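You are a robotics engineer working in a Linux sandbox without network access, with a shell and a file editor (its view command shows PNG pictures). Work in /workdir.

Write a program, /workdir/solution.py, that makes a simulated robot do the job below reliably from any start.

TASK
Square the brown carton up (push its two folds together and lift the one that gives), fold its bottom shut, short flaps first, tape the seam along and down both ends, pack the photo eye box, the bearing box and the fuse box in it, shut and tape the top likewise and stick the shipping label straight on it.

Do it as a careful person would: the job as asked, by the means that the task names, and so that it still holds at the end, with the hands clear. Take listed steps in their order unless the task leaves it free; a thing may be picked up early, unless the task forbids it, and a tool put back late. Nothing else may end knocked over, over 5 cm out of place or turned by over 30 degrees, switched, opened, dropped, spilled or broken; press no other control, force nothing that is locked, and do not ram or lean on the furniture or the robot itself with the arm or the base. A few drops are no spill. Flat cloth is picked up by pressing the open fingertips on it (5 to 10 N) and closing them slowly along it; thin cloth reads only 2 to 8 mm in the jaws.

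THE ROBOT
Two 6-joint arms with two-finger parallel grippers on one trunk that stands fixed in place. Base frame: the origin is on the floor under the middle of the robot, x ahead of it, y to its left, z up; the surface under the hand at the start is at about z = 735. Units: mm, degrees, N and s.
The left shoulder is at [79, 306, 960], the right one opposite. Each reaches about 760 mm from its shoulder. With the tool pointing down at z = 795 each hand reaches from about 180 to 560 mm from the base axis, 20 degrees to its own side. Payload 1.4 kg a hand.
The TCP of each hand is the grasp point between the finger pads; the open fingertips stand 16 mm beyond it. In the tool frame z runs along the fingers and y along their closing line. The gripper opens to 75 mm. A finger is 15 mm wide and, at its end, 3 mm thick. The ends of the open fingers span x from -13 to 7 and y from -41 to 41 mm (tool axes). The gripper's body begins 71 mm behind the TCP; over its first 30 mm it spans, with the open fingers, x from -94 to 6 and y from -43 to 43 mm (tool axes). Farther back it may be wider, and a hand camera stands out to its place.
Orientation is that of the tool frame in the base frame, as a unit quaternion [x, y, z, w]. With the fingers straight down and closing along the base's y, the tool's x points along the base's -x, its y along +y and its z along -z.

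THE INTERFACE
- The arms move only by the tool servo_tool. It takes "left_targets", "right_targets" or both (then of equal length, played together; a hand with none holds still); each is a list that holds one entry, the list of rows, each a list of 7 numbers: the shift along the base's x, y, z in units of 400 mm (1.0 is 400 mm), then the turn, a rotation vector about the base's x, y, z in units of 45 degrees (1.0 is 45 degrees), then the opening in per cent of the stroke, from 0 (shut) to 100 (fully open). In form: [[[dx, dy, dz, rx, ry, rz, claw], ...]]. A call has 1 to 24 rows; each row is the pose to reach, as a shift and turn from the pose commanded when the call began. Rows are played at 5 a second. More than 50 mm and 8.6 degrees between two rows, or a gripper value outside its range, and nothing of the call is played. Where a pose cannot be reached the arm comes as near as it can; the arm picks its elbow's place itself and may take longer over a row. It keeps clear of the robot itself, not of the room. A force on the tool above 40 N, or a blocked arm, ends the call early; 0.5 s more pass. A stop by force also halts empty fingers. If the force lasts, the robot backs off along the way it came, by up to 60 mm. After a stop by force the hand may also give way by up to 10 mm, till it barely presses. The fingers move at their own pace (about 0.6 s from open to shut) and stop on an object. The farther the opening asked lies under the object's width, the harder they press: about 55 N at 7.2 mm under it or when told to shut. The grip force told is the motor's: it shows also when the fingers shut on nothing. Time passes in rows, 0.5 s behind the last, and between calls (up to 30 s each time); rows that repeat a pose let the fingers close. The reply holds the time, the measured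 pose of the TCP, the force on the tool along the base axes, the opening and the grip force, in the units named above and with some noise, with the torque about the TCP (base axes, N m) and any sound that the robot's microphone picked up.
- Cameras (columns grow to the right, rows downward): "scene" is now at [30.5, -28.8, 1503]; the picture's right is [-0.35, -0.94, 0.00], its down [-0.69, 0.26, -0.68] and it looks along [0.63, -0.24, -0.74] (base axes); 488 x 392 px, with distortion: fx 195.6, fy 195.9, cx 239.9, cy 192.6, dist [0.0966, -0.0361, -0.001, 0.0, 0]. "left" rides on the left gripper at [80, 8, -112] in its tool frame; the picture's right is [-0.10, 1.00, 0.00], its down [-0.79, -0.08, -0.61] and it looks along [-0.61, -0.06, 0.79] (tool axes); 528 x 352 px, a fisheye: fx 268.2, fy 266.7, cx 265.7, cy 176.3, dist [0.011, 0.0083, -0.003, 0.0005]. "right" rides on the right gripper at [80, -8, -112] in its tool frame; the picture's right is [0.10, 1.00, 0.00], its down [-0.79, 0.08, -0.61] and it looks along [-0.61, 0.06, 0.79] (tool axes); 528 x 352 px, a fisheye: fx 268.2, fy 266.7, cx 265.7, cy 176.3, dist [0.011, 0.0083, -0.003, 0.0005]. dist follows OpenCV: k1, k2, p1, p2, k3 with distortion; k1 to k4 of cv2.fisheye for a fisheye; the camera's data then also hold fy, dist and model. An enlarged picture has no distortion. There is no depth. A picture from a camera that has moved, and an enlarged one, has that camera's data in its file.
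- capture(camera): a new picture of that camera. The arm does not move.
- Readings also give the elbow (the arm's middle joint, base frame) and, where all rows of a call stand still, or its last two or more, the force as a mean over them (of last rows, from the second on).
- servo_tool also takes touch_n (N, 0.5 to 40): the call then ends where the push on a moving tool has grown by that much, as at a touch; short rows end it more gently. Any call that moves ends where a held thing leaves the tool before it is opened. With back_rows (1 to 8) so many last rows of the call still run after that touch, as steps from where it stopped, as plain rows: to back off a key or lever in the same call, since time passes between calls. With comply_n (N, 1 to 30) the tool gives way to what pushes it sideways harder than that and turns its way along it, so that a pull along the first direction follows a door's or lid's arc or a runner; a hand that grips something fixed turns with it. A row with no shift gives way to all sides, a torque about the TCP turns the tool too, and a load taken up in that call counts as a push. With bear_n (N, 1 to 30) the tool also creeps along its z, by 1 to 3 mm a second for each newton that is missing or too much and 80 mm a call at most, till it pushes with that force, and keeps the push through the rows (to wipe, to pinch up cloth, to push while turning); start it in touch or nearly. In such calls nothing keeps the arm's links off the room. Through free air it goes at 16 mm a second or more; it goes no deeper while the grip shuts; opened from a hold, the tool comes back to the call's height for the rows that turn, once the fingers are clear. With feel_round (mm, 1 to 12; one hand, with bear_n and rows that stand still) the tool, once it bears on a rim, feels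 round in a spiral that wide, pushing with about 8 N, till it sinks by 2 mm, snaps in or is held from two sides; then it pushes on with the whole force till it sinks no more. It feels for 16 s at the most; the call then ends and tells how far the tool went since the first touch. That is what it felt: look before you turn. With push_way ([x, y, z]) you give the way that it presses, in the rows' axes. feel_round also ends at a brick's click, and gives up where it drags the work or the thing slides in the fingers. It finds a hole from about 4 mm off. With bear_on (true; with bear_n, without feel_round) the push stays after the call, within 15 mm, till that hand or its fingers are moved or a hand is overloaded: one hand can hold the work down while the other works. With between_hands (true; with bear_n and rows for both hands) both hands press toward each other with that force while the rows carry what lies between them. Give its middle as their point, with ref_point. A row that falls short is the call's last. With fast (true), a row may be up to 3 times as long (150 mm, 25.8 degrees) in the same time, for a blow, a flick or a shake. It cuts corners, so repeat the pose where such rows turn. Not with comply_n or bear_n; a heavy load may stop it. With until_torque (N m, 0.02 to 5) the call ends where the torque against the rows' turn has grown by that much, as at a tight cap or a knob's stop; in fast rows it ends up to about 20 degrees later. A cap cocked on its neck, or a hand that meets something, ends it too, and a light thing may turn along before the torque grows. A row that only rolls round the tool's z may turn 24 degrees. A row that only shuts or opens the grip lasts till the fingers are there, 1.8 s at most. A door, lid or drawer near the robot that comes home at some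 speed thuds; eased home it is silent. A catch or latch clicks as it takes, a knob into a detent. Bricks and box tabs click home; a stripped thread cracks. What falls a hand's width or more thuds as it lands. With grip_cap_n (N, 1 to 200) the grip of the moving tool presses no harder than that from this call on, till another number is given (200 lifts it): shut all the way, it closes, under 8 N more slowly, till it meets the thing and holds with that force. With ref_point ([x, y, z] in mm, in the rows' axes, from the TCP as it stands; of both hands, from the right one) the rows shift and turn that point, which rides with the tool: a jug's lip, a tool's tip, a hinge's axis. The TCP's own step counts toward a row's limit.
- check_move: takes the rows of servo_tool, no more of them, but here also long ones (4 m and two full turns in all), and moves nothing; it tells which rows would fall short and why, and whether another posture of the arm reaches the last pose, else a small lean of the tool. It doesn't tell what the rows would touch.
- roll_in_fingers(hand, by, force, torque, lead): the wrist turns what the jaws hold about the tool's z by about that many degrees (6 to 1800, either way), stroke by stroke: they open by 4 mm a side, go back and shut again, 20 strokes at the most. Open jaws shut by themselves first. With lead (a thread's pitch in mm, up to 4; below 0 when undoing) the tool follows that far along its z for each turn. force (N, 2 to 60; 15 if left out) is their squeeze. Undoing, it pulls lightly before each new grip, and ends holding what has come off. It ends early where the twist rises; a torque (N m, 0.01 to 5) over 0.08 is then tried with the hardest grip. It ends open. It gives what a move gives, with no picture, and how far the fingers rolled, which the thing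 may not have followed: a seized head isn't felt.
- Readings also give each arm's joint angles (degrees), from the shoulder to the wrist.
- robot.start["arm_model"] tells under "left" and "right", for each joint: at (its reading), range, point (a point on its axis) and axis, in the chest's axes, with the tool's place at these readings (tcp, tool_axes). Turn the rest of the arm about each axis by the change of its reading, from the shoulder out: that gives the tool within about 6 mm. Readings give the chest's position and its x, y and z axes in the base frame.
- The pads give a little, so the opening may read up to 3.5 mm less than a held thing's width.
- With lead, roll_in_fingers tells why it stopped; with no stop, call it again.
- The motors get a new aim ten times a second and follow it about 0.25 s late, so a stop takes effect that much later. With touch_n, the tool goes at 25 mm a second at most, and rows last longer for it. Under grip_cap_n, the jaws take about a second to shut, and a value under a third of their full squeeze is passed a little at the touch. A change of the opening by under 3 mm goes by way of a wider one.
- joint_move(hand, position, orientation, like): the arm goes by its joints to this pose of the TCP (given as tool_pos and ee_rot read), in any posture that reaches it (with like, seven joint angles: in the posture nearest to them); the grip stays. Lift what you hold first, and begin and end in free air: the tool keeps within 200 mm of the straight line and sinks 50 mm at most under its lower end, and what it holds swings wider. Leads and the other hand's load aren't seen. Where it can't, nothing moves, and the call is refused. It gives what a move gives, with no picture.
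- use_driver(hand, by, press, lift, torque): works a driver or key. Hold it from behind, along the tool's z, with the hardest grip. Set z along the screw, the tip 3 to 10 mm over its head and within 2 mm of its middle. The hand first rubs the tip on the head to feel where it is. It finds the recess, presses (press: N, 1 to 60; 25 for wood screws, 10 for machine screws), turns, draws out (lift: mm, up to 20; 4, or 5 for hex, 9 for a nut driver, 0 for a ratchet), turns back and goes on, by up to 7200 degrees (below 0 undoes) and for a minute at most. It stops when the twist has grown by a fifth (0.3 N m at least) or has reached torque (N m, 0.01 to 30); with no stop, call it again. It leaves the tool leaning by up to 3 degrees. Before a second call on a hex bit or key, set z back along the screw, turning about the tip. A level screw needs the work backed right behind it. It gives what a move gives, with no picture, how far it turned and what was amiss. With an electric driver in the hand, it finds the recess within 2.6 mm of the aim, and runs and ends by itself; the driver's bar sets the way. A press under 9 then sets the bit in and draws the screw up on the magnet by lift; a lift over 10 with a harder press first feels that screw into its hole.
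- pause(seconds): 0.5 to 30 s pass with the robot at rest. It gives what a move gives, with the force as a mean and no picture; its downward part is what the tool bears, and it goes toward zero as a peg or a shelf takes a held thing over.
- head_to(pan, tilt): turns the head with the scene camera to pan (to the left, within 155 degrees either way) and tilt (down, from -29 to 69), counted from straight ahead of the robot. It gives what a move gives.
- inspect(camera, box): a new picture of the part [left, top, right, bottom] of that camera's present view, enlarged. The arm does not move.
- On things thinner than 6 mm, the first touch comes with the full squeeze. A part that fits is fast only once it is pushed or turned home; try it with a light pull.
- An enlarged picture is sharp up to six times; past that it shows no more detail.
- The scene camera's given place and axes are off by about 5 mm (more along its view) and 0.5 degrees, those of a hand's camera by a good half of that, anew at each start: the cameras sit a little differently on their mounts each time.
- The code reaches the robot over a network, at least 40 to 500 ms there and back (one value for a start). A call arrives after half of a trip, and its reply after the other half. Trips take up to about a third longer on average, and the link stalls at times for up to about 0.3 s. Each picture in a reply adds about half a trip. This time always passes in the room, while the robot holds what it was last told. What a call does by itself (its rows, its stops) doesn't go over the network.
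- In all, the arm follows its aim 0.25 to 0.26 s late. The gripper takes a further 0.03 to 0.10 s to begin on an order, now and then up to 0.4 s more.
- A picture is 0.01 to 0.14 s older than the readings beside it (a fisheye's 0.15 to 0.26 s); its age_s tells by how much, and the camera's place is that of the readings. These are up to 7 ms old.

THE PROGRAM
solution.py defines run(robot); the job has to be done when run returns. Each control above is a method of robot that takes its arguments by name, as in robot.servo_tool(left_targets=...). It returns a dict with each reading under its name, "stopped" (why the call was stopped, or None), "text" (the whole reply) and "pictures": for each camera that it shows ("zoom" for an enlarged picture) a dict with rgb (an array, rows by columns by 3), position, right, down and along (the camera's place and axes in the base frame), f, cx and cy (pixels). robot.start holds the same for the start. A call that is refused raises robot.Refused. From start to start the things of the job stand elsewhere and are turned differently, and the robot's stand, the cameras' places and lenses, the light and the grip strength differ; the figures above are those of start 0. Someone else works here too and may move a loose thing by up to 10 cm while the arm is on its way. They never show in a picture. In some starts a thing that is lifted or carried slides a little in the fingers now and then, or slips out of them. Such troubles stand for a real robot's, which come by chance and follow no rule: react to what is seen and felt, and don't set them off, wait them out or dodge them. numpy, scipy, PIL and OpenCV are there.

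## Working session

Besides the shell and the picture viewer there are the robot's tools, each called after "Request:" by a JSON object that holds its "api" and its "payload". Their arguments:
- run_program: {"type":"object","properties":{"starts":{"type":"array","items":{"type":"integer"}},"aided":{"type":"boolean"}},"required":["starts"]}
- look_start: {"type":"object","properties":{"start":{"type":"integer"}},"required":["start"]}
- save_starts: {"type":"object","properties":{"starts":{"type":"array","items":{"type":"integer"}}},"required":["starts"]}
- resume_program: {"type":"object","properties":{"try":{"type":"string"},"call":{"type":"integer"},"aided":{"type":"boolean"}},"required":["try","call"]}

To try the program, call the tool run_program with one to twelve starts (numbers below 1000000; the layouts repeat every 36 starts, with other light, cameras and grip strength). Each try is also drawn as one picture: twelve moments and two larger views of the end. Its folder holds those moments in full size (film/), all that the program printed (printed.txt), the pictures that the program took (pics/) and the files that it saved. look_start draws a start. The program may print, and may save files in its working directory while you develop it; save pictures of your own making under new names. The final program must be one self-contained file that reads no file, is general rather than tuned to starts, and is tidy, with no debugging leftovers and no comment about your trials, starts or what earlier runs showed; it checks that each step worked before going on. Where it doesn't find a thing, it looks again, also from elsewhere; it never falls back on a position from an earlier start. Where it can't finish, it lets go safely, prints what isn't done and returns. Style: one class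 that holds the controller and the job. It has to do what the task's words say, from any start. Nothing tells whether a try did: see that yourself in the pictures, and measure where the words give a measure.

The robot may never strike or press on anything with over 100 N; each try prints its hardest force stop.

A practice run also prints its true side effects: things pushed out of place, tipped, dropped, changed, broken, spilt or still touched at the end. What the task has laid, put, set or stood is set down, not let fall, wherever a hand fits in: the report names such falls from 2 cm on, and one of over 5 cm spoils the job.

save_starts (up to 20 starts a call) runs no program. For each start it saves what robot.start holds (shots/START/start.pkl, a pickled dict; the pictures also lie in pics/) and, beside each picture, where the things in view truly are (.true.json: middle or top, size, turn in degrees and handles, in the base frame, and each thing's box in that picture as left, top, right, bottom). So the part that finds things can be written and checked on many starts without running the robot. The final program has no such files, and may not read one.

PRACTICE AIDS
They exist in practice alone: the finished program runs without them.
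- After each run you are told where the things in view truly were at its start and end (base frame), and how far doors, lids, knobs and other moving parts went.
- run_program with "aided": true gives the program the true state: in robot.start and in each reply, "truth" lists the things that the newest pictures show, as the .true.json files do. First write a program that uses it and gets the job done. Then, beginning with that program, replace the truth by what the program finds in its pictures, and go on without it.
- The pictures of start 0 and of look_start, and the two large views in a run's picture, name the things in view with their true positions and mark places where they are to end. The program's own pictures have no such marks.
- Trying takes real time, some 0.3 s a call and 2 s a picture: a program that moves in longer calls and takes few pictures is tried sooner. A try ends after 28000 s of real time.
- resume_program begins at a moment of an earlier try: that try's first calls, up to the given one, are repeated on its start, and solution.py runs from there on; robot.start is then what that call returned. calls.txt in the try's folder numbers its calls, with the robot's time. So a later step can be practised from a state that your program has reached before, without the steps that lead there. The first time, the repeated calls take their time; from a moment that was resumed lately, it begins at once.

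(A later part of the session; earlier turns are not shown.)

```bash
cd /workdir; cat src/a_geo.py src/c_shapes.py
```

```text
"""Squares up a carton, tapes its bottom, packs three boxes, tapes its top and labels it.

Units are mm, degrees, N and s. Poses are 4 x 4 matrices in the base frame, and most functions
take stacks of them. A hand's pose is that of its fingertips.
"""
import itertools
import re
from collections import namedtuple

import cv2
import numpy as np
from scipy.ndimage import map_coordinates
from scipy.optimize import least_squares
from scipy.spatial.transform import Rotation

X, Y, Z = np.eye(3)
SIDE = {'left': 1, 'right': -1}
TABLE = 735.


# ---------------------------------------------------------------- geometry

def cos(degrees):
    return np.cos(np.radians(degrees))


def sin(degrees):
    return np.sin(np.radians(degrees))


def bearing(x, y):
    return np.degrees(np.arctan2(y, x))


def wrap(angle, period=360):
    return (angle + period / 2) % period - period / 2


def length(vectors):
    return np.linalg.norm(vectors, axis=-1)


def shift(x=0., y=0., z=0.):
    pose = np.tile(np.eye(4), np.broadcast(x, y, z).shape + (1, 1))
    pose[..., 0, 3], pose[..., 1, 3], pose[..., 2, 3] = x, y, z
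    return pose


def turn(axis, degrees):
    skew = np.zeros((4, 4))
    skew[:3, :3] = np.cross(np.eye(3), axis)
    return np.eye(4) + np.multiply.outer(sin(degrees), skew) + np.multiply.outer(1 - cos(degrees), skew @ skew)


def nudge(six):
    """The pose given by a shift and a rotation vector."""
    pose = shift(*six[:3])
    pose[:3, :3] = Rotation.from_rotvec(six[3:], degrees=True).as_matrix()
    return pose


def six_of(pose):
    return np.r_[pose[:3, 3], Rotation.from_matrix(pose[:3, :3]).as_rotvec(degrees=True)]


def on_table(x, y, yaw):
    return shift(x, y, TABLE) @ turn(Z, yaw)


def origin(pose):
    return pose[..., :3, 3]


def carry(pose, points):
    """Points given in the frame of a pose, in the frame that the pose is given in."""
    return points @ np.swapaxes(pose[..., :3, :3], -1, -2) + pose[..., None, :3, 3]


def direct(pose, vector):
    return (pose[..., :3, :3] @ np.asarray(vector, float)[..., None])[..., 0]


inverse = np.linalg.inv
DOWN = turn(Y, 180)


# ---------------------------------------------------------------- the arms

TIP = 16.                                            # fingertips beyond the TCP
UPPER_ARM, FOREARM, ELBOW_RISE, WRIST, HAND, HAND_OFFSET = 264., 245., 60., 74., 166.3 + TIP, 44.
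JOINT_AXES = (Z, Y, Y, Y, Z, X)
JOINT_LOW = np.array([-148, -88, 18, -88, -88, -118.])
JOINT_HIGH = np.array([148, 118, 175, 88, 88, 118.])
STIFFNESS = np.radians([80, 80, 80, 10, 10, 10])     # N m a degree, of the motors
FLEX = np.array([0, .05, .05, .5, .4, 0])            # degrees a N m that the readings miss
LINK_MASSES = np.array([1.4, 1., .45, .35, .65])
LINKS = (shift(), shift(20), shift(z=UPPER_ARM) @ turn(Y, -90), shift(FOREARM, 0, ELBOW_RISE), shift(WRIST), shift())
LAST_LINK = shift(HAND, 0, -HAND_OFFSET) @ turn(Y, 90)


def arm_frames(hand, joints):
    """The poses of the six joints and of the fingertips."""
    frames = [shift(60, 300 * SIDE[hand], 960)]
    for link, axis, angle in zip(LINKS, JOINT_AXES, np.moveaxis(joints, -1, 0)):
        frames.append(frames[-1] @ link @ turn(axis, angle))
    return frames[1:] + [frames[-1] @ LAST_LINK]


def solve_arm(hand, pose):
    """The joints for a pose, and how far they are from their limits (negative: out of reach)."""
    wrist = origin(pose @ inverse(LAST_LINK)) - [60, 300 * SIDE[hand], 960]
    yaw = bearing(wrist[..., 0], wrist[..., 1])
    local = turn(Z, -yaw) @ pose @ turn(Y, -90)
    pitch = wrap(bearing(local[..., 0, 0], -local[..., 2, 0]) - 60) + 60
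    swing = np.degrees(np.arcsin(np.clip(local[..., 1, 0], -1, 1)))
    rest = turn(Z, -swing) @ turn(Y, -pitch) @ local
    out = length(wrist[..., :2]) - 20 - WRIST * cos(pitch)
    up = wrist[..., 2] + WRIST * sin(pitch)
    a, b, c = UPPER_ARM, np.hypot(FOREARM, ELBOW_RISE), np.hypot(out, up)
    shoulder = bearing(up, out) - np.degrees(np.arccos(np.clip((a * a + c * c - b * b) / (2 * a * c), -1, 1)))
    elbow = bearing(FOREARM, ELBOW_RISE) + np.degrees(np.arccos(np.clip((c * c - a * a - b * b) / (2 * a * b), -1, 1)))
    roll = bearing(rest[..., 1, 1], rest[..., 2, 1])
    joints = np.stack([yaw, shoulder, elbow, pitch - shoulder - elbow + 90, swing, roll], -1)
    room = np.minimum(joints - JOINT_LOW, JOINT_HIGH - joints).min(-1)
    return joints, np.minimum(room, (a + b - c) / 2)


def joint_torques(frames, force, moment):
    """Torques at the joints for a force and a moment (N mm) at the fingertips."""
    tip = origin(frames[-1])
    return np.stack([(direct(frame, axis) * (np.cross(tip - origin(frame), force) + moment)).sum(-1)
                     for frame, axis in zip(frames, JOINT_AXES)], -1) / 1000


def sag(frames):
    """How far the arm's own weight bends each joint beyond its reading."""
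    at = [origin(frame) for frame in frames]
    centres = np.stack([(at[1] + at[2]) / 2, (at[2] + at[3]) / 2, at[4], origin(frames[5] @ shift(25)),
                        origin(frames[6] @ shift(-HAND_OFFSET, 0, -111))], -2)
    torques = []
    for k, (frame, axis) in enumerate(zip(frames, JOINT_AXES)):
        borne = slice(max(k - 1, 0), None)
        lever = LINK_MASSES[borne] @ (centres[..., borne, :] - at[k][..., None, :])
        torques.append((direct(frame, axis) * np.cross(lever, -9.81 * Z)).sum(-1))
    return np.stack(torques, -1) / 1000 * FLEX


def true_pose(hand, joints, errors):
    """Where the fingertips are at these readings; errors holds six joint offsets and a shift."""
    bent = joints + errors[:6] + sag(arm_frames(hand, joints))
    return shift(*errors[6:9]) @ arm_frames(hand, bent)[-1]


# ---------------------------------------------------------------- the things of the job

BOARD, CARTON_LENGTH, CARTON_WIDTH, FLAP, SLOT = 3.4, 220., 150., 75., 2.6
HALF_HEIGHTS = (51., 47.5, 51., 47.5)               # of the walls; the long ones come first and third
UPRIGHT, UPSIDE_DOWN = 54.4, 126.                    # heights of the carton's middle on its bottom and on its open top
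FLAT = 2.2                                           # angle between the walls of the folded carton
BOXES = {'photo eye box': ('blue', (98., 48., 38.)), 'bearing box': ('green', (54., 54., 30.)),
         'fuse box': ('yellow', (66., 40., 26.))}
LABEL_LENGTH, LABEL_WIDTH, FEEDER_HEIGHT = 114., 76., 75.


def block(xs, ys, zs):
    return np.array(list(itertools.product(xs, ys, zs)), float)


def drum(x, y, radius, zs, sides=24):
    angles = np.arange(sides) * 360 / sides
    return np.concatenate([np.column_stack([x + radius * cos(angles), y + radius * sin(angles), z + 0 * angles])
                           for z in zs])


def placed(pose, shape):
    return [(colour, carry(pose, corners)) for colour, corners in shape]


def carton_shape(corner=90., upper=(0, 0, 0, 0), lower=(0, 0, 0, 0)):
    """The carton round its middle, x along its length; corner is the angle between its walls."""
    parts, across = [], np.array([cos(corner), sin(corner), 0]) * CARTON_WIDTH / 2
    for k, half in enumerate(HALF_HEIGHTS):
        middle, width = (X * CARTON_LENGTH / 2, CARTON_WIDTH) if k % 2 else (-across, CARTON_LENGTH)
        wall = turn(Z, 180 * (k // 2)) @ shift(*middle) @ turn(Z, corner * (k % 2))
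        parts.append(carry(wall, block((-width / 2, width / 2), (-BOARD, 0), (-half, half))))
        flap = block((SLOT - width / 2, width / 2 - SLOT), (-BOARD, 0), (0, FLAP))
        parts.append(carry(wall @ shift(z=half) @ turn(X, -upper[k]), flap))
        parts.append(carry(wall @ turn(Y, 180) @ shift(z=half) @ turn(X, -lower[k]), flap))
    return [('card', corners) for corners in parts]


def lying_shape(corner):
    """The carton on its lower long wall, round that wall's middle; x points to the folding side."""
    rise = shift(cos(corner) * CARTON_WIDTH / 2, 0, BOARD + sin(corner) * CARTON_WIDTH / 2)
    return placed(rise @ turn(X, 90), carton_shape(corner))


def standing(middle, short=0, long=0):
    """The carton with its upper flaps at these angles; middle is UPRIGHT or UPSIDE_DOWN."""
    return placed(shift(z=middle), carton_shape(upper=(long, short) * 2, lower=[90 * (middle == UPRIGHT)] * 4))


def box_shape(name):
    colour, (long, wide, high) = BOXES[name]
    return [(colour, block((-long / 2, long / 2), (-wide / 2, wide / 2), (0, high)))]


# x points from the free end of the label to its far end
LABEL = [('white', block((-LABEL_LENGTH / 2, LABEL_LENGTH / 2), (-LABEL_WIDTH / 2, LABEL_WIDTH / 2), [FEEDER_HEIGHT]))]


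# The tape gun's x runs from its handle to its roller, and its z along the roller.
GUN_REST = 29.                                       # height of its middle when it lies on the table
ROLLER, ROLLER_RADIUS = np.array([141.5, -50.5, 0]), 12.
GUN = [('red', np.vstack([block((-150, -21.5), (-28.5, -7.5), (-14, 14)), block((-148, -23.5), (-26, -10), (-16, 16))])),
       ('amber', drum(38, 8.5, 53.5, (-24.4, 24.4))), ('black', drum(*ROLLER[:2], 11.5, (-25, 25), 12))]

LEAFLET_FACE = shift(-96.5) @ turn(Y, 29) @ turn(Y, -90)
LEAFLET_PICTURES = np.array([[218, 151, 0], [228, 50, 0], [230, -50, 0], [232, -149, 0], [137, 150, 0], [140, 50, 0],
                             [130, -50, 0], [52, 100, 0], [58, -101, 0]], float)
LEAFLET = [('card', carry(LEAFLET_FACE, drum(x, y, 30, [0], 8))) for x, y, _ in LEAFLET_PICTURES]


def ring(x, y, z, middle=0):
    """Eight points round a rectangle."""
    return np.delete(block((middle - x, middle, middle + x), (-y, 0, y), [z]), 4, 0)


def box_marks(name):
    colour, (long, wide, high) = BOXES[name]
    return [(colour, ring(long / 2 - 4, wide / 2 - 4, high), 1), (colour, ring(long / 2 + 30, wide / 2 + 30, high), -1)]


# What to look for from above: a colour, points of the thing, and whether it shows there or not.
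MARKS = {
    'carton': [('card', ring(173, 114, 10, 75), 1), ('card', ring(200, 140, 10, 75), -1)],
    'tape gun': [('amber', drum(38, 8.5, 46, [53], 8), .5), ('red', block((-135, -90, -45, 38), [-16], [45]), .5),
                 ('red', block((-135, -90), (-75, 40), [45]), -.5), ('amber', drum(38, 8.5, 95, [53], 8), -.5)],
    'label': [('white', ring(42, 28, FEEDER_HEIGHT), 1), ('white', block((0, 35, 70), (-49, 49), [FEEDER_HEIGHT]), -.75),
              ('white', block([72], (-20, 20), [FEEDER_HEIGHT]), -.25)],
    'leaflet': [('card', carry(LEAFLET_FACE, LEAFLET_PICTURES), 1.3),
                ('card', carry(LEAFLET_FACE, LEAFLET_PICTURES + [0, -56, 0]), -.7),
                ('card', carry(LEAFLET_FACE, block((35, 70), (-175, -20, 20, 175), [0])), -.6)],
    **{name: box_marks(name) for name in BOXES}}
SHAPES = {'carton': lying_shape(FLAT), 'tape gun': placed(shift(z=GUN_REST), GUN), 'label': LABEL, 'leaflet': LEAFLET,
          **{name: box_shape(name) for name in BOXES}}


def scan(view, marks, xs, ys, yaws):
    """How well marks fit at best within these ranges, up to about 1, and at which place (x, y, yaw)."""
    step, border = 4, 80
    xs, ys = (np.arange(low - step * border, high + step * border, step) for low, high in (xs, ys))
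    maps = {(colour, z): from_above(view, cv2.blur(tint(view, colour), (3, 3)), TABLE + z, xs, ys)
            for colour, z in {(colour, round(z, -1)) for colour, points, _ in marks for z in points[:, 2]}}
    best = 0., (0., 0., 0.)
    for yaw in yaws:
        score = 0
        for colour, points, weight in marks:
            for x, y, z in carry(turn(Z, yaw), points):
                i, j = round(x / step), round(y / step)
                score = score + weight / len(points) * maps[colour, round(z, -1)][border + i:i - border, border + j:j - border]
        i, j = np.unravel_index(np.nan_to_num(score).argmax(), score.shape)
        if score[i, j] > best[0]:
            best = score[i, j], (xs[border + i], ys[border + j], yaw)
    return best


def table_edges(view):
    """The x of the table's near edge, or of what hides it, and the y of its left edge."""
    def last_rise(light):
        rises = np.ma.masked_invalid(np.log(light[6:] / light[:-6]))
        strength = np.array([np.percentile(row.compressed(), 30) if row.count() > 15 else 0 for row in rises])
        return np.nonzero(strength >= min(.3, .7 * strength.max()))[0][-1]
    grey = np.where(tint(view, 'card') > .6, np.nan, view['light'])
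    xs, ys = np.arange(120, 460, 2.), np.arange(620, 150, -2.)
    near = xs[last_rise(from_above(view, grey, TABLE, xs, np.arange(-450, 240, 6.)))]
    return near, ys[last_rise(from_above(view, grey, TABLE, np.arange(near + 30, 800, 6), ys).T)]


def settle(view, name, place):
    """The place of a thing on the table, refined in a close view, and how well it fits."""
    def shape(values):
        return placed(on_table(*values), SHAPES[name])
    if name != 'label':
        place = climb(lambda values: agreement(view, shape(values)), place, (6, 6, 6))[0]
    return fit(lambda values: [(view, shape(values))], place, (10, 10, 10), (24, 12, 8, 4, 2, 2))[:2]


def slot_light(view, place):
    """How light the folded carton is where the slots between its flaps should be."""
    slots = carry(on_table(*place), block(range(32, 50, 2), np.r_[-120:-55:4, 58:120:4], [9]))
    return sample(view['light'], project(view, slots), 255).reshape(9, -1).mean(1).min()
```

```bash
cd /workdir; cat src/d_ways.py
```

```text
# ---------------------------------------------------------------- room for the arms
# What is in the way is a list of blocks, each given by its eight corners.

def pairs(*balls):
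    return [(x, side * y, z, radius, side * opens) for x, y, z, radius, opens in balls for side in (1, -1)]


# Balls round a hand: middle, radius and the share of the opening that they move by.
FINGER_BALLS = np.array(pairs((-3, 1, -4, 4, .5), (-12, 1, -36, 7, .5)))
HAND_BALLS = np.array(pairs((-15, 13, -74, 13, .5), (-66, 13, -76, 13, .5), (-4, 33, -99, 10, 0), (-84, 33, -99, 10, 0))
                      + [(-44, 0, -135, 34, 0), (-44, 0, -182, 36, 0), (80, 0, -128, 18, 0), (35, 0, -145, 8, 0)])
HAND_BLOCKS = [block((-30, 7), (-12, 12), (-50, 0)), block((-94, 6), (-45, 45), (-220, -70)),
               block((0, 98), (-18, 18), (-150, -110))]
TRUNK = [block((-85, 125), (-415, 415), (600, 895)), block((-70, 50), (-60, 60), (895, 1600)),
         block((15, 105), (255, 345), (895, 1000)), block((15, 105), (-345, -255), (895, 1000))]
UPPER_ARM_BLOCK = block((-45, 45), (-45, 45), (0, UPPER_ARM + 40))
HULLS = {'label': [block((-58, 86), (-61, 61), (0, FEEDER_HEIGHT))],
         'tape gun': [block((-153, -10), (-30, -6), (0, 47)), block((-16, 165), (-63, 62), (0, 58))],
         'leaflet': [carry(LEAFLET_FACE, block((0, 295), (-215, 215), (-80, 5)))],
         **{name: [box_shape(name)[0][1]] for name in BOXES}}

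# What a hand holds: its weight, its centre of gravity, the point that it presses with, and balls round it.
Load = namedtuple('Load', 'weight centre point balls')
EMPTY = Load(0., 0 * Z, 0 * Z, np.empty((0, 5)))


def load_of(grip, weight, centre, point, balls):
    """A load from a thing's own points and the hand's pose on it."""
    balls = np.array(balls, float)
    centre, point, *middles = carry(inverse(grip), np.vstack([centre, point, balls[:, :3]]))
    return Load(weight, centre, point, np.column_stack([middles, balls[:, 3], 0 * balls[:, 3]]))


def bounds(shape):
    corners = np.concatenate([corners for _, corners in shape])
    return block(*zip(corners.min(0), corners.max(0)))


def floor_balls(hull):
    """Balls that fill the ground under a block."""
    radius = min(25, *(hull[7] - hull[0])[:2] / 2)
    xs, ys = (np.linspace(low + radius, high - radius, 1 + int((high - low) / 2 / radius))
              for low, high in zip(hull[0, :2], hull[7, :2]))
    return block(xs, ys, [radius]), radius


def hand_balls(poses, widths, balls):
    return carry(poses, balls[:, :3] + np.multiply.outer(widths, np.outer(balls[:, 4], Y)))


def gap(points, corners):
    """How far points are from a block; negative inside it."""
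    edges = corners[[4, 2, 1]] - corners[0]
    axes = edges / length(edges)[:, None]
    local = axes @ points.reshape(-1, 3).T - (axes @ corners.mean(0))[:, None]
    beyond = abs(local) - length(edges)[:, None] / 2
    outside = np.sqrt((np.maximum(beyond, 0) ** 2).sum(0))
    return (outside + np.minimum(beyond.max(0), 0)).reshape(points.shape[:-1])


def dread(margin, scale):
    """The cost of a margin: 20 where none is left, and rising evenly from a little beyond that."""
    short = -margin / scale
    return 20 * np.exp(np.minimum(short, 1)) * np.maximum(short, 1)


def search(cost, start, spread, count=70, rounds=5):
    """Random search round start; cost takes a stack of values. Gives the best values and their cost."""
    random = np.random.default_rng(0)
    best = np.array([start], float)
    costs = cost(best)
    for k in range(rounds):
        trials = best[random.integers(len(best), size=count)] + random.normal(size=(count, len(start))) * spread / 1.9 ** k
        best, costs = np.vstack([best, trials]), np.r_[costs, cost(trials)]
        best, costs = best[np.argsort(costs)[:4]], np.sort(costs)[:4]
    return best[0], costs[0]


# ---------------------------------------------------------------- ways of a hand
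# Each point of a way has a pose, an opening, the force to exert, and the share of the carton's move
# that is done by then. An action is a list of options, each a cost and the ways of its phases.
# Actions are given in the frame of the thing that they work on.

Way = namedtuple('Way', 'poses widths forces shares')
MIRROR = np.diag([1., -1, 1, 1])
ACROSS = turn(Z, 90)                                 # brings the hands to the carton's short walls


def way(poses, widths=0., forces=0 * Z, shares=0.):
    count = np.broadcast_shapes((1,), poses.shape[:-2], np.shape(widths), np.shape(forces)[:-1], np.shape(shares))
    return Way(np.broadcast_to(poses, count + (4, 4)), np.broadcast_to(widths, count),
               np.broadcast_to(forces, count + (3,)), np.broadcast_to(shares, count))


def chain(ways):
    return Way(*map(np.concatenate, zip(*ways)))


def part(whole, index):
    return Way(*(field[index] for field in whole))


def split(whole, *cuts):
    return [part(whole, slice(first, last)) for first, last in zip((0, *cuts), (*cuts, None))]


def moved(frame, whole):
    return whole._replace(poses=frame @ whole.poses, forces=direct(frame, whole.forces))


def sided(hand, whole):
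    """A way that is given for the left side, on this hand's side."""
    return whole if hand == 'left' else moved(MIRROR, whole._replace(poses=whole.poses @ MIRROR))


def between(start, goal, shares):
    """Frames on the table, these shares of the way from one place to another."""
    start, goal = np.asarray(start)[..., None, :], np.asarray(goal)[..., None, :]
    return on_table(*np.moveaxis(start + np.asarray(shares)[:, None] * (goal - start), -1, 0))


def columns(*rows):
    return np.array(rows, float).T


def vectors(x, y, z):
    return np.stack(np.broadcast_arrays(x, y, z), -1)


def aim(azimuth, tilt, roll=0):
    """Fingers that point down, tilted toward azimuth; without roll the camera is under them."""
    return turn(Z, azimuth) @ turn(Y, -tilt) @ DOWN @ turn(Z, roll)


def styles(*choices):
    """Each choice maps its values to their costs."""
    for style in itertools.product(*choices):
        yield sum(choice[value] for choice, value in zip(choices, style)), style


def clear_of(blocks, action, scale=3, most=40):
    """The options of an action in which the hand itself keeps clear of these blocks."""
    options = []
    for cost, phases in action:
        whole = chain(phases)
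        balls = hand_balls(whole.poses, whole.widths, HAND_BALLS)
        cost += sum(dread((gap(balls, corners) - HAND_BALLS[:, 3]).min(), scale) for corners in blocks) / 4
        if cost < most:
            options.append((cost, phases))
    return options


def touching(points, forces, shares=0.):
    """Shut fingertips, held in any way, go to these points."""
    return [(cost, [way(shift(*np.transpose(points)) @ aim(*style), 0, forces, shares)])
            for cost, style in styles(dict.fromkeys(range(0, 360, 30), 0), {20: 0, 40: 1, 50: 3}, {0: 0, 75: 1, -75: 1})
            if style[1] < 45 or style[2]]


def sliding(x, y, height):
    """Presses on the carton and takes it along."""
    rise, force, shares = columns((50, 0, 0), (5, 0, 0), (0, 6, 0), *((0, 6, k / 6) for k in range(1, 7)),
                                  (0, 6, 1), (0, 6, 1), (3, 0, 1), (50, 0, 1))
    return touching(vectors(x, y, height + rise), np.outer(-force, Z), shares)


def dragging(middle):
    """Pinches a standing long flap and takes the carton along."""
    rise, width, shares = columns((75, 30, 0), (0, 30, 0), (0, 0, 0), *((0, 0, k / 10) for k in range(1, 11)),
                                  (0, 30, 1), (75, 30, 1))
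    return [(cost, split(way(turn(Z, flap) @ shift(x, -CARTON_WIDTH / 2 - BOARD / 2, middle + 90 + rise) @ aim(roll, lean),
                             width, shares=shares), 2, 3, 13, 14))
            for cost, (flap, roll, lean, x) in styles({0: 0, 180: 0}, {0: 0, 180: 0}, {15: 0, -15: 0, 0: 0, 30: 1, -30: 1},
                                                      {0: 0, 55: 1, -55: 1})]


def squaring(hand, pusher, corner, height=9.):
    """One hand stays at the lower fold; the other pushes the far fold up, over to its stop and lets it spring back.

    The folded carton gives only if the pushing tip sits at the very hinge, at about this height.
    """
    if corner < 10:
        angle, push = columns(*[(FLAT, 0)] * 5, (FLAT, 4), (FLAT, 9), (FLAT, 14), (FLAT, 19), (3, 22), (6, 22), (10, 22), (15, 21),
                              (20, 19), (26, 15), (32, 10), (38, 6), (45, 4), (60, 3), (75, 3), (90, 3.5), (102, 4), (112, 4))
    else:
        angle = np.r_[[corner] * 4, np.linspace(corner, 112, 19)]
        push = np.interp(angle - corner, (0, 20), (0, 4)) / sin(np.clip(angle, 30, 90))
    angle = np.r_[angle, 112, 112, np.linspace(120, 137, 4), np.linspace(127, 60, 6), 60]
    push = np.r_[push, 4.7, 4.7, [4.] * 4, [0.] * 7]
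    out, up = CARTON_LENGTH / 2 + 147 * cos(angle), height - 5.6 + 147 * sin(angle)
    slope = bearing(out + 107.5, up - 1.5)
    slope[23:] = 72
    forces = vectors(0, -push * cos(slope), -push * sin(slope))
    if hand == pusher:
        tilt = np.interp(angle, (0, 60, 90, 150), (28, 43, 43, 10))
        out[[0, 1, 2, 3, -1]] += 22, 22, 22, 11, 30
        up[[0, -1]] += 70, 50
        up[2] *= 1 if corner > 10 else 1 / height
        forces[8:23, 2] += .5
    else:
        tilt = np.interp(angle, (45, 105), (28, 50))[:25]
        out, up, forces = np.r_[[130] * 3, 119, [107.5] * 19, 170, 220], np.r_[70, 9, 1, [1.5] * 20, 15, 70], forces[:25]
        forces[3:, 2], forces[23:] = -1, 0
    forces[2, 2] = -2.5 * (corner < 10)
    return [(cost, split(moved(ACROSS, sided(hand, way(shift(0, out, up) @ aim(azimuth - 90, np.maximum(tilt, least), roll), 0, forces))),
                         2, 3, 4, 9, 16, 23, 25, 29))
            for cost, (azimuth, least, roll) in styles({0: 0, 15: .5, -15: .5, 30: 2, -30: 2, 45: 5},
                                                       {0: 0, 40: 2} if hand == pusher else {0: 0, 40: 1, 50: 3}, {90: 0, -90: 0})]


def tipping(hand, frame, half, before, after):
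    """Open fingertips squeeze the carton's middle and tip it a quarter turn away from the robot.

    half is its half width between the hands, before and after are the heights of its middle.
    """
    angles = np.linspace(0, 90, 13)
    out, up, angle, push = columns((45, before + 45, 15, 0), (18, before, 0, 0), (2, before, 0, 0), (1, before, 0, 7),
                                   *((1, 9 + before * cos(a) + after * sin(a), .92 * a, 7) for a in angles),
                                   (1, after, 83, 7), (1, after, 83, 0), (30, after + 5, 70, 0), (50, after + 70, 55, 0))
    forces = vectors(0, -push, .7 * (push > 0))
    shares = np.r_[[0] * 4, angles / 90, [1] * 4]
    return [(cost, split(moved(frame, sided(hand, way(shift(0, half + out, up) @ turn(Y, first + angle) @ aim(cone - 90, 90, roll),
                                                      48, forces, shares))), 2, 4, 17))
            for cost, (cone, first, roll) in styles({34: 0, 44: 1, 54: 4}, {30: 0, 15: 0, 45: 0, 60: 0, 0: 0}, {90: 0, -90: 0})]


def flap_point(half, hinge, angle, radius, off):
    """The y and z of a point outside the left flap, and the way into that flap."""
    inward = vectors(0, -cos(angle), -sin(angle))
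    return (half - radius * sin(angle) + (BOARD + off) * cos(angle),
            hinge + radius * cos(angle) + (BOARD + off) * sin(angle), inward)


def creasing(hand, middle):
    """One finger folds a short flap in, and the other pinches it against its wall, so that it stays level."""
    angle, off = columns((0, 35), (0, 10), *((a, 1.5) for a in (0, 15, 30, 50, 70, 90, 110, 120, 130, 140, 150, 162)),
                         *((a, 6.5) for a in (140, 125, 110, 90, 70, 50)), (50, 45))
    tilt, back = np.interp(angle, (0, 90, 140), (28, 22, 16)), off > 2
    y, z, inward = flap_point(CARTON_LENGTH / 2, middle + HALF_HEIGHTS[1], angle, np.interp(angle, (0, 60, 155), (56, 52, 50)), off)
    z[0] += 40
    pinch = (CARTON_LENGTH / 2 - y + 1.9 + 8 * (angle < 145)) / cos(tilt)
    width = np.minimum(75, pinch + (75 - pinch) * np.interp(angle, (110, 140), (1, 0)) + 10 * back)
    forces = inward * (np.interp(angle, (0, 60, 140, 150), (0, 3.5, 4, 0)) * ~back)[:, None]
    action = [(cost, split(moved(ACROSS, sided(hand, way(shift(x, y, z) @ turn(X, -tilt) @ shift(y=width / 2 + 1.5) @ aim(0, lean, roll),
                                                         width, forces))), 2, 14))
              for cost, (lean, roll, x) in styles({8: 0, -5: 0, 20: 1, 32: 3}, {0: 0, 180: 0}, {-35: 0, -15: 0, 10: 0, 35: 0, 55: 1})]
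    return clear_of([corners for _, corners in placed(shift(z=middle), carton_shape())[1::6]], action, most=6)


def folding(hand, middle):
    """Shut fingertips fold a long flap down, and later leave it."""
    angle, radius, off, push = columns((0, 85, 50, 0), (0, 55, 10, 0), *((a, 55, 4, a / 10) for a in range(0, 41, 10)),
                                       *((a, 50, 2, 6) for a in range(50, 91, 10)), (60, 55, 12, 0), (30, 70, 40, 0))
    y, z, inward = flap_point(CARTON_WIDTH / 2, middle + HALF_HEIGHTS[0], angle, radius, off)
    return [(cost, split(sided(hand, way(shift(0, y, z) @ aim(azimuth - 90, tilt, roll), 0, inward * push[:, None])), 2, 12))
            for cost, (azimuth, tilt, roll) in styles({0: 0, 20: .5, -20: .5, 40: 2}, {38: 0, 50: 1}, {90: 0, -90: 0})]


def holding(middle):
    """The left hand holds both long flaps down, at first on the seam and then beside it."""
    top = middle + HALF_HEIGHTS[0] + BOARD
    y, z, push = columns((30, 70, 0), (17, 50, 0), (10, 35, 3), (4, 20, 6), (0, 8, 9), (0, 0, 15), (10, 28, 0))
    seam = [(cost, split(way(shift(-45, y, top + z) @ aim(azimuth, tilt, roll), 41, np.outer(-push, Z)), 6))
            for cost, (azimuth, tilt, roll) in styles({-48: 0, -38: .5, -28: 2, -58: 2}, {40: 0, 47: 2, 30: 2}, {0: 0})]
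    x, y, z, push = columns((-40, 80, 45, 0), (0, 66, 8, 0), (0, 66, 0, 14), (0, 66, 8, 0), (0, 110, 70, 0))
    side = [(cost, split(way(shift(x, y, top + z) @ aim(azimuth, tilt, roll), 0, np.outer(-push, Z)), 3))
            for cost, (azimuth, tilt, roll) in styles({-65: 0, -80: 0, -50: 2}, {48: 0, 40: 2}, {0: 0, 45: .5, -45: .5})]
    return seam, side


def gun_grip(tilt, x):
    """The hand's pose on the handle of the tape gun."""
    return shift(x, -18, -2) @ aim(0, tilt) @ shift(z=TIP)


def gun_load(grip):
    return load_of(grip, 5., (10, -3, -3), ROLLER, [(38, 8.5, 0, 56), (*ROLLER, 28), (-135, -18, 0, 20), (-80, -18, 0, 20)])


def taping(middle, grip):
    """The roller goes up the far wall, along the seam and down the near wall, where the blade cuts.

    It presses on the walls and the top, and hardly at all round the edges.
    """
    wall, top = CARTON_LENGTH / 2 + BOARD + ROLLER_RADIUS, BOARD + ROLLER_RADIUS + 2
    x, z, handle, push, press = columns(
        (wall + 30, 30, 70, 0, 0), (wall + 18, -58, 76, 0, 0),
        (wall, -58, 76, -2, 0), (wall, -58, 76, -6, 0), (wall, -58, 76, -6, 0), (wall, -28, 76, -6, 0), (wall, -10, 76, -6, 0),
        (wall, -10, 76, -6, 0), (wall, -10, 76, -1, 0), (wall, 5, 74, -1, 0), (119, 16, 72, 0, 1), (102, top, 70, 0, 1),
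        (102, top, 70, 0, 8), (102, top, 70, 0, 8), (65, top, 70, 0, 9),
        (20, top, 65, 0, 9), (-40, top, 55, 0, 9), (-80, top, 47, 0, 8), (-97, top, 45, 0, 7), (-97, top, 45, 0, 7),
        (-100, top, 45, 0, 1), (-120, 19, 43, 0, 0), (-133, 4, 43, 0, 0), (-132, -26, 43, 0, 1), (-wall, -26, 43, 2, 1),
        (-wall, -26, 43, 5.5, 1), (-wall, -26, 43, 5.5, 1), (-wall, -40, 43, 5.5, 1), (-wall, -54, 43, 5.5, 1),
        (-wall, -54, 43, 3, 1), (-wall, -54, 50, 2.5, 1), (-wall, -54, 55, 2.5, 1), (-wall, -54, 60, 2.5, 1), (-wall, -54, 64, 3.5, 1),
        (-wall, -48, 70, 3.5, 1), (-140, -58, 50, 0, 0), (-152, -38, 48, 0, 0), (-152, 25, 48, 0, 0))
    poses = shift(x, 0, middle + HALF_HEIGHTS[0] + z) @ turn(Y, handle) @ turn(X, 90) @ shift(*-ROLLER) @ grip
    return [(0, split(way(poses, 0, vectors(push, 0, -press)), 2, 8, 15, 23, 29, 35))]


def taking(grip, width, rise=80):
    """The phases in which a hand comes down on a thing, shuts and lifts it."""
    return split(way(shift(z=np.array([rise, rise / 2, 0, 0, 6, rise])) @ grip, (width, width, width, 0, 0, 0)), 1, 3, 4)


def leaving(poses, width):
    """The phases in which a hand sets a thing down along these poses, opens and goes back."""
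    return [way(poses), way(poses[-1], width), way(poses[-2::-1], width)]


def box_grip(name, lean, x):
    return shift(x, 0, BOXES[name][1][2] - 18) @ aim(0, lean)


def box_load(name, grip):
    long, wide, high = BOXES[name][1]
    return load_of(grip, 1., Z * high / 2, 0 * Z, [(x, 0, high / 2, wide / 2) for x in ((wide - long) / 2, (long - wide) / 2)])


def picking(name, grip):
    long, wide, high = BOXES[name][1]
    return [(cost, taking(turn(Z, yaw) @ shift(z=high / 2) @ turn(X, side) @ shift(z=-high / 2) @ grip, min(75, wide + 24)))
            for cost, (yaw, side) in styles(dict.fromkeys(range(0, 360, 90 if long == wide else 180), 0),
                                            {0: 0, 12: 3, -12: 3, 24: 8, -24: 8})]


def putting(name, grip):
    return [(0, leaving(shift(z=np.array([70, 10, 0])) @ grip, BOXES[name][1][1] + 16))]


# Where the boxes go in the carton: out of reach of the short flaps when these are creased.
BERTHS = {'photo eye box': (0, 36), 'bearing box': (-34, -35), 'fuse box': (34, -33)}


def packing(name, grip):
    """Lowers a box to its berth, leaning toward the carton's middle to keep the fingers off the wall."""
    (x, y), wide = BERTHS[name], BOXES[name][1][1]
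    up, inside, eased = columns((200, .3, 1), (150, .4, .6), (100, .7, .2), (50, 1, 0), (14, 1, 0), (0, 1, 0))
    action = []
    for cost, (yaw, side, (ease_x, ease_y)) in styles({0: 0, 180: 0}, {13: 0, 18: .5}, {
            (0, 0): 0, (25, 0): 1, (-25, 0): 1, (0, 22): 1, (0, -22): 1}):
        poses = (shift(x, y * inside, 2 * BOARD + wide / 2 * sin(side) + up) @ turn(Y, ease_x * eased)
                 @ turn(X, np.sign(y) * side * inside + ease_y * eased) @ turn(Z, yaw) @ grip)
        action.append((cost, leaving(poses, wide + 8)))
    return clear_of([corners for k, (_, corners) in enumerate(standing(UPRIGHT)) if k % 3 < 2], action, most=14)


def label_grip(slant, roll):
    """A level pinch, about the point where it holds the label."""
    return turn(Z, slant) @ aim(0, 90, roll)


def peeling(grip):
    x, z, width = columns((-110, 60, 34), (-92, 10, 34), (-67, 0, 34), (-43, -1, 34), (-43, -1, 0), (-47, 15, 0), (-67, 45, 0),
                          (-117, 100, 0))
    return [(0, split(way(shift(x, 0, FEEDER_HEIGHT + z) @ turn(Y, 20) @ grip, width), 1, 4, 5))]


def sticking(frame, grip):
    """Lays the label's far end down and then, when that is held, the end in the fingers."""
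    x, z, width = columns((-19, 95, 0), (-21, 50, 0), (-35, 30, 0), (-42, 9, 0), (-42, 9, 10), (-73, 15, 10), (-113, 60, 10))
    return [(cost, split(way(frame @ shift(x, 0, z) @ turn(Y, pitch) @ grip, width), 1, 3, 4, 5))
            for cost, (pitch,) in styles({23: 0, 33: 1.5, 43: 4})]


def dabbing(frame, holder):
    """Holds the label's far end down, clear of the hand at the pose holder, and then dabs all of it on."""
    x, z, push = columns((45, 60, 0), (45, 15, 0), (45, 0, 5),
                         *((x, z, push) for last, spot in ((45, 15), (15, -15), (-15, -45))
                           for x, z, push in ((last, 8, 0), (spot, 8, 0), (spot, 0, 6), (spot, 0, 6))), (-45, 8, 0), (-45, 60, 0))
    blocks = [carry(holder, corners) for corners in HAND_BLOCKS]
    action = [(cost, split(whole, 3)) for cost, (whole,) in touching(carry(frame, vectors(x, 0, z)), np.outer(-push, Z))]
    return [(clear_of(blocks, [(cost, phases[:1])], 8, np.inf)[0][0], phases) for cost, phases in action]
```

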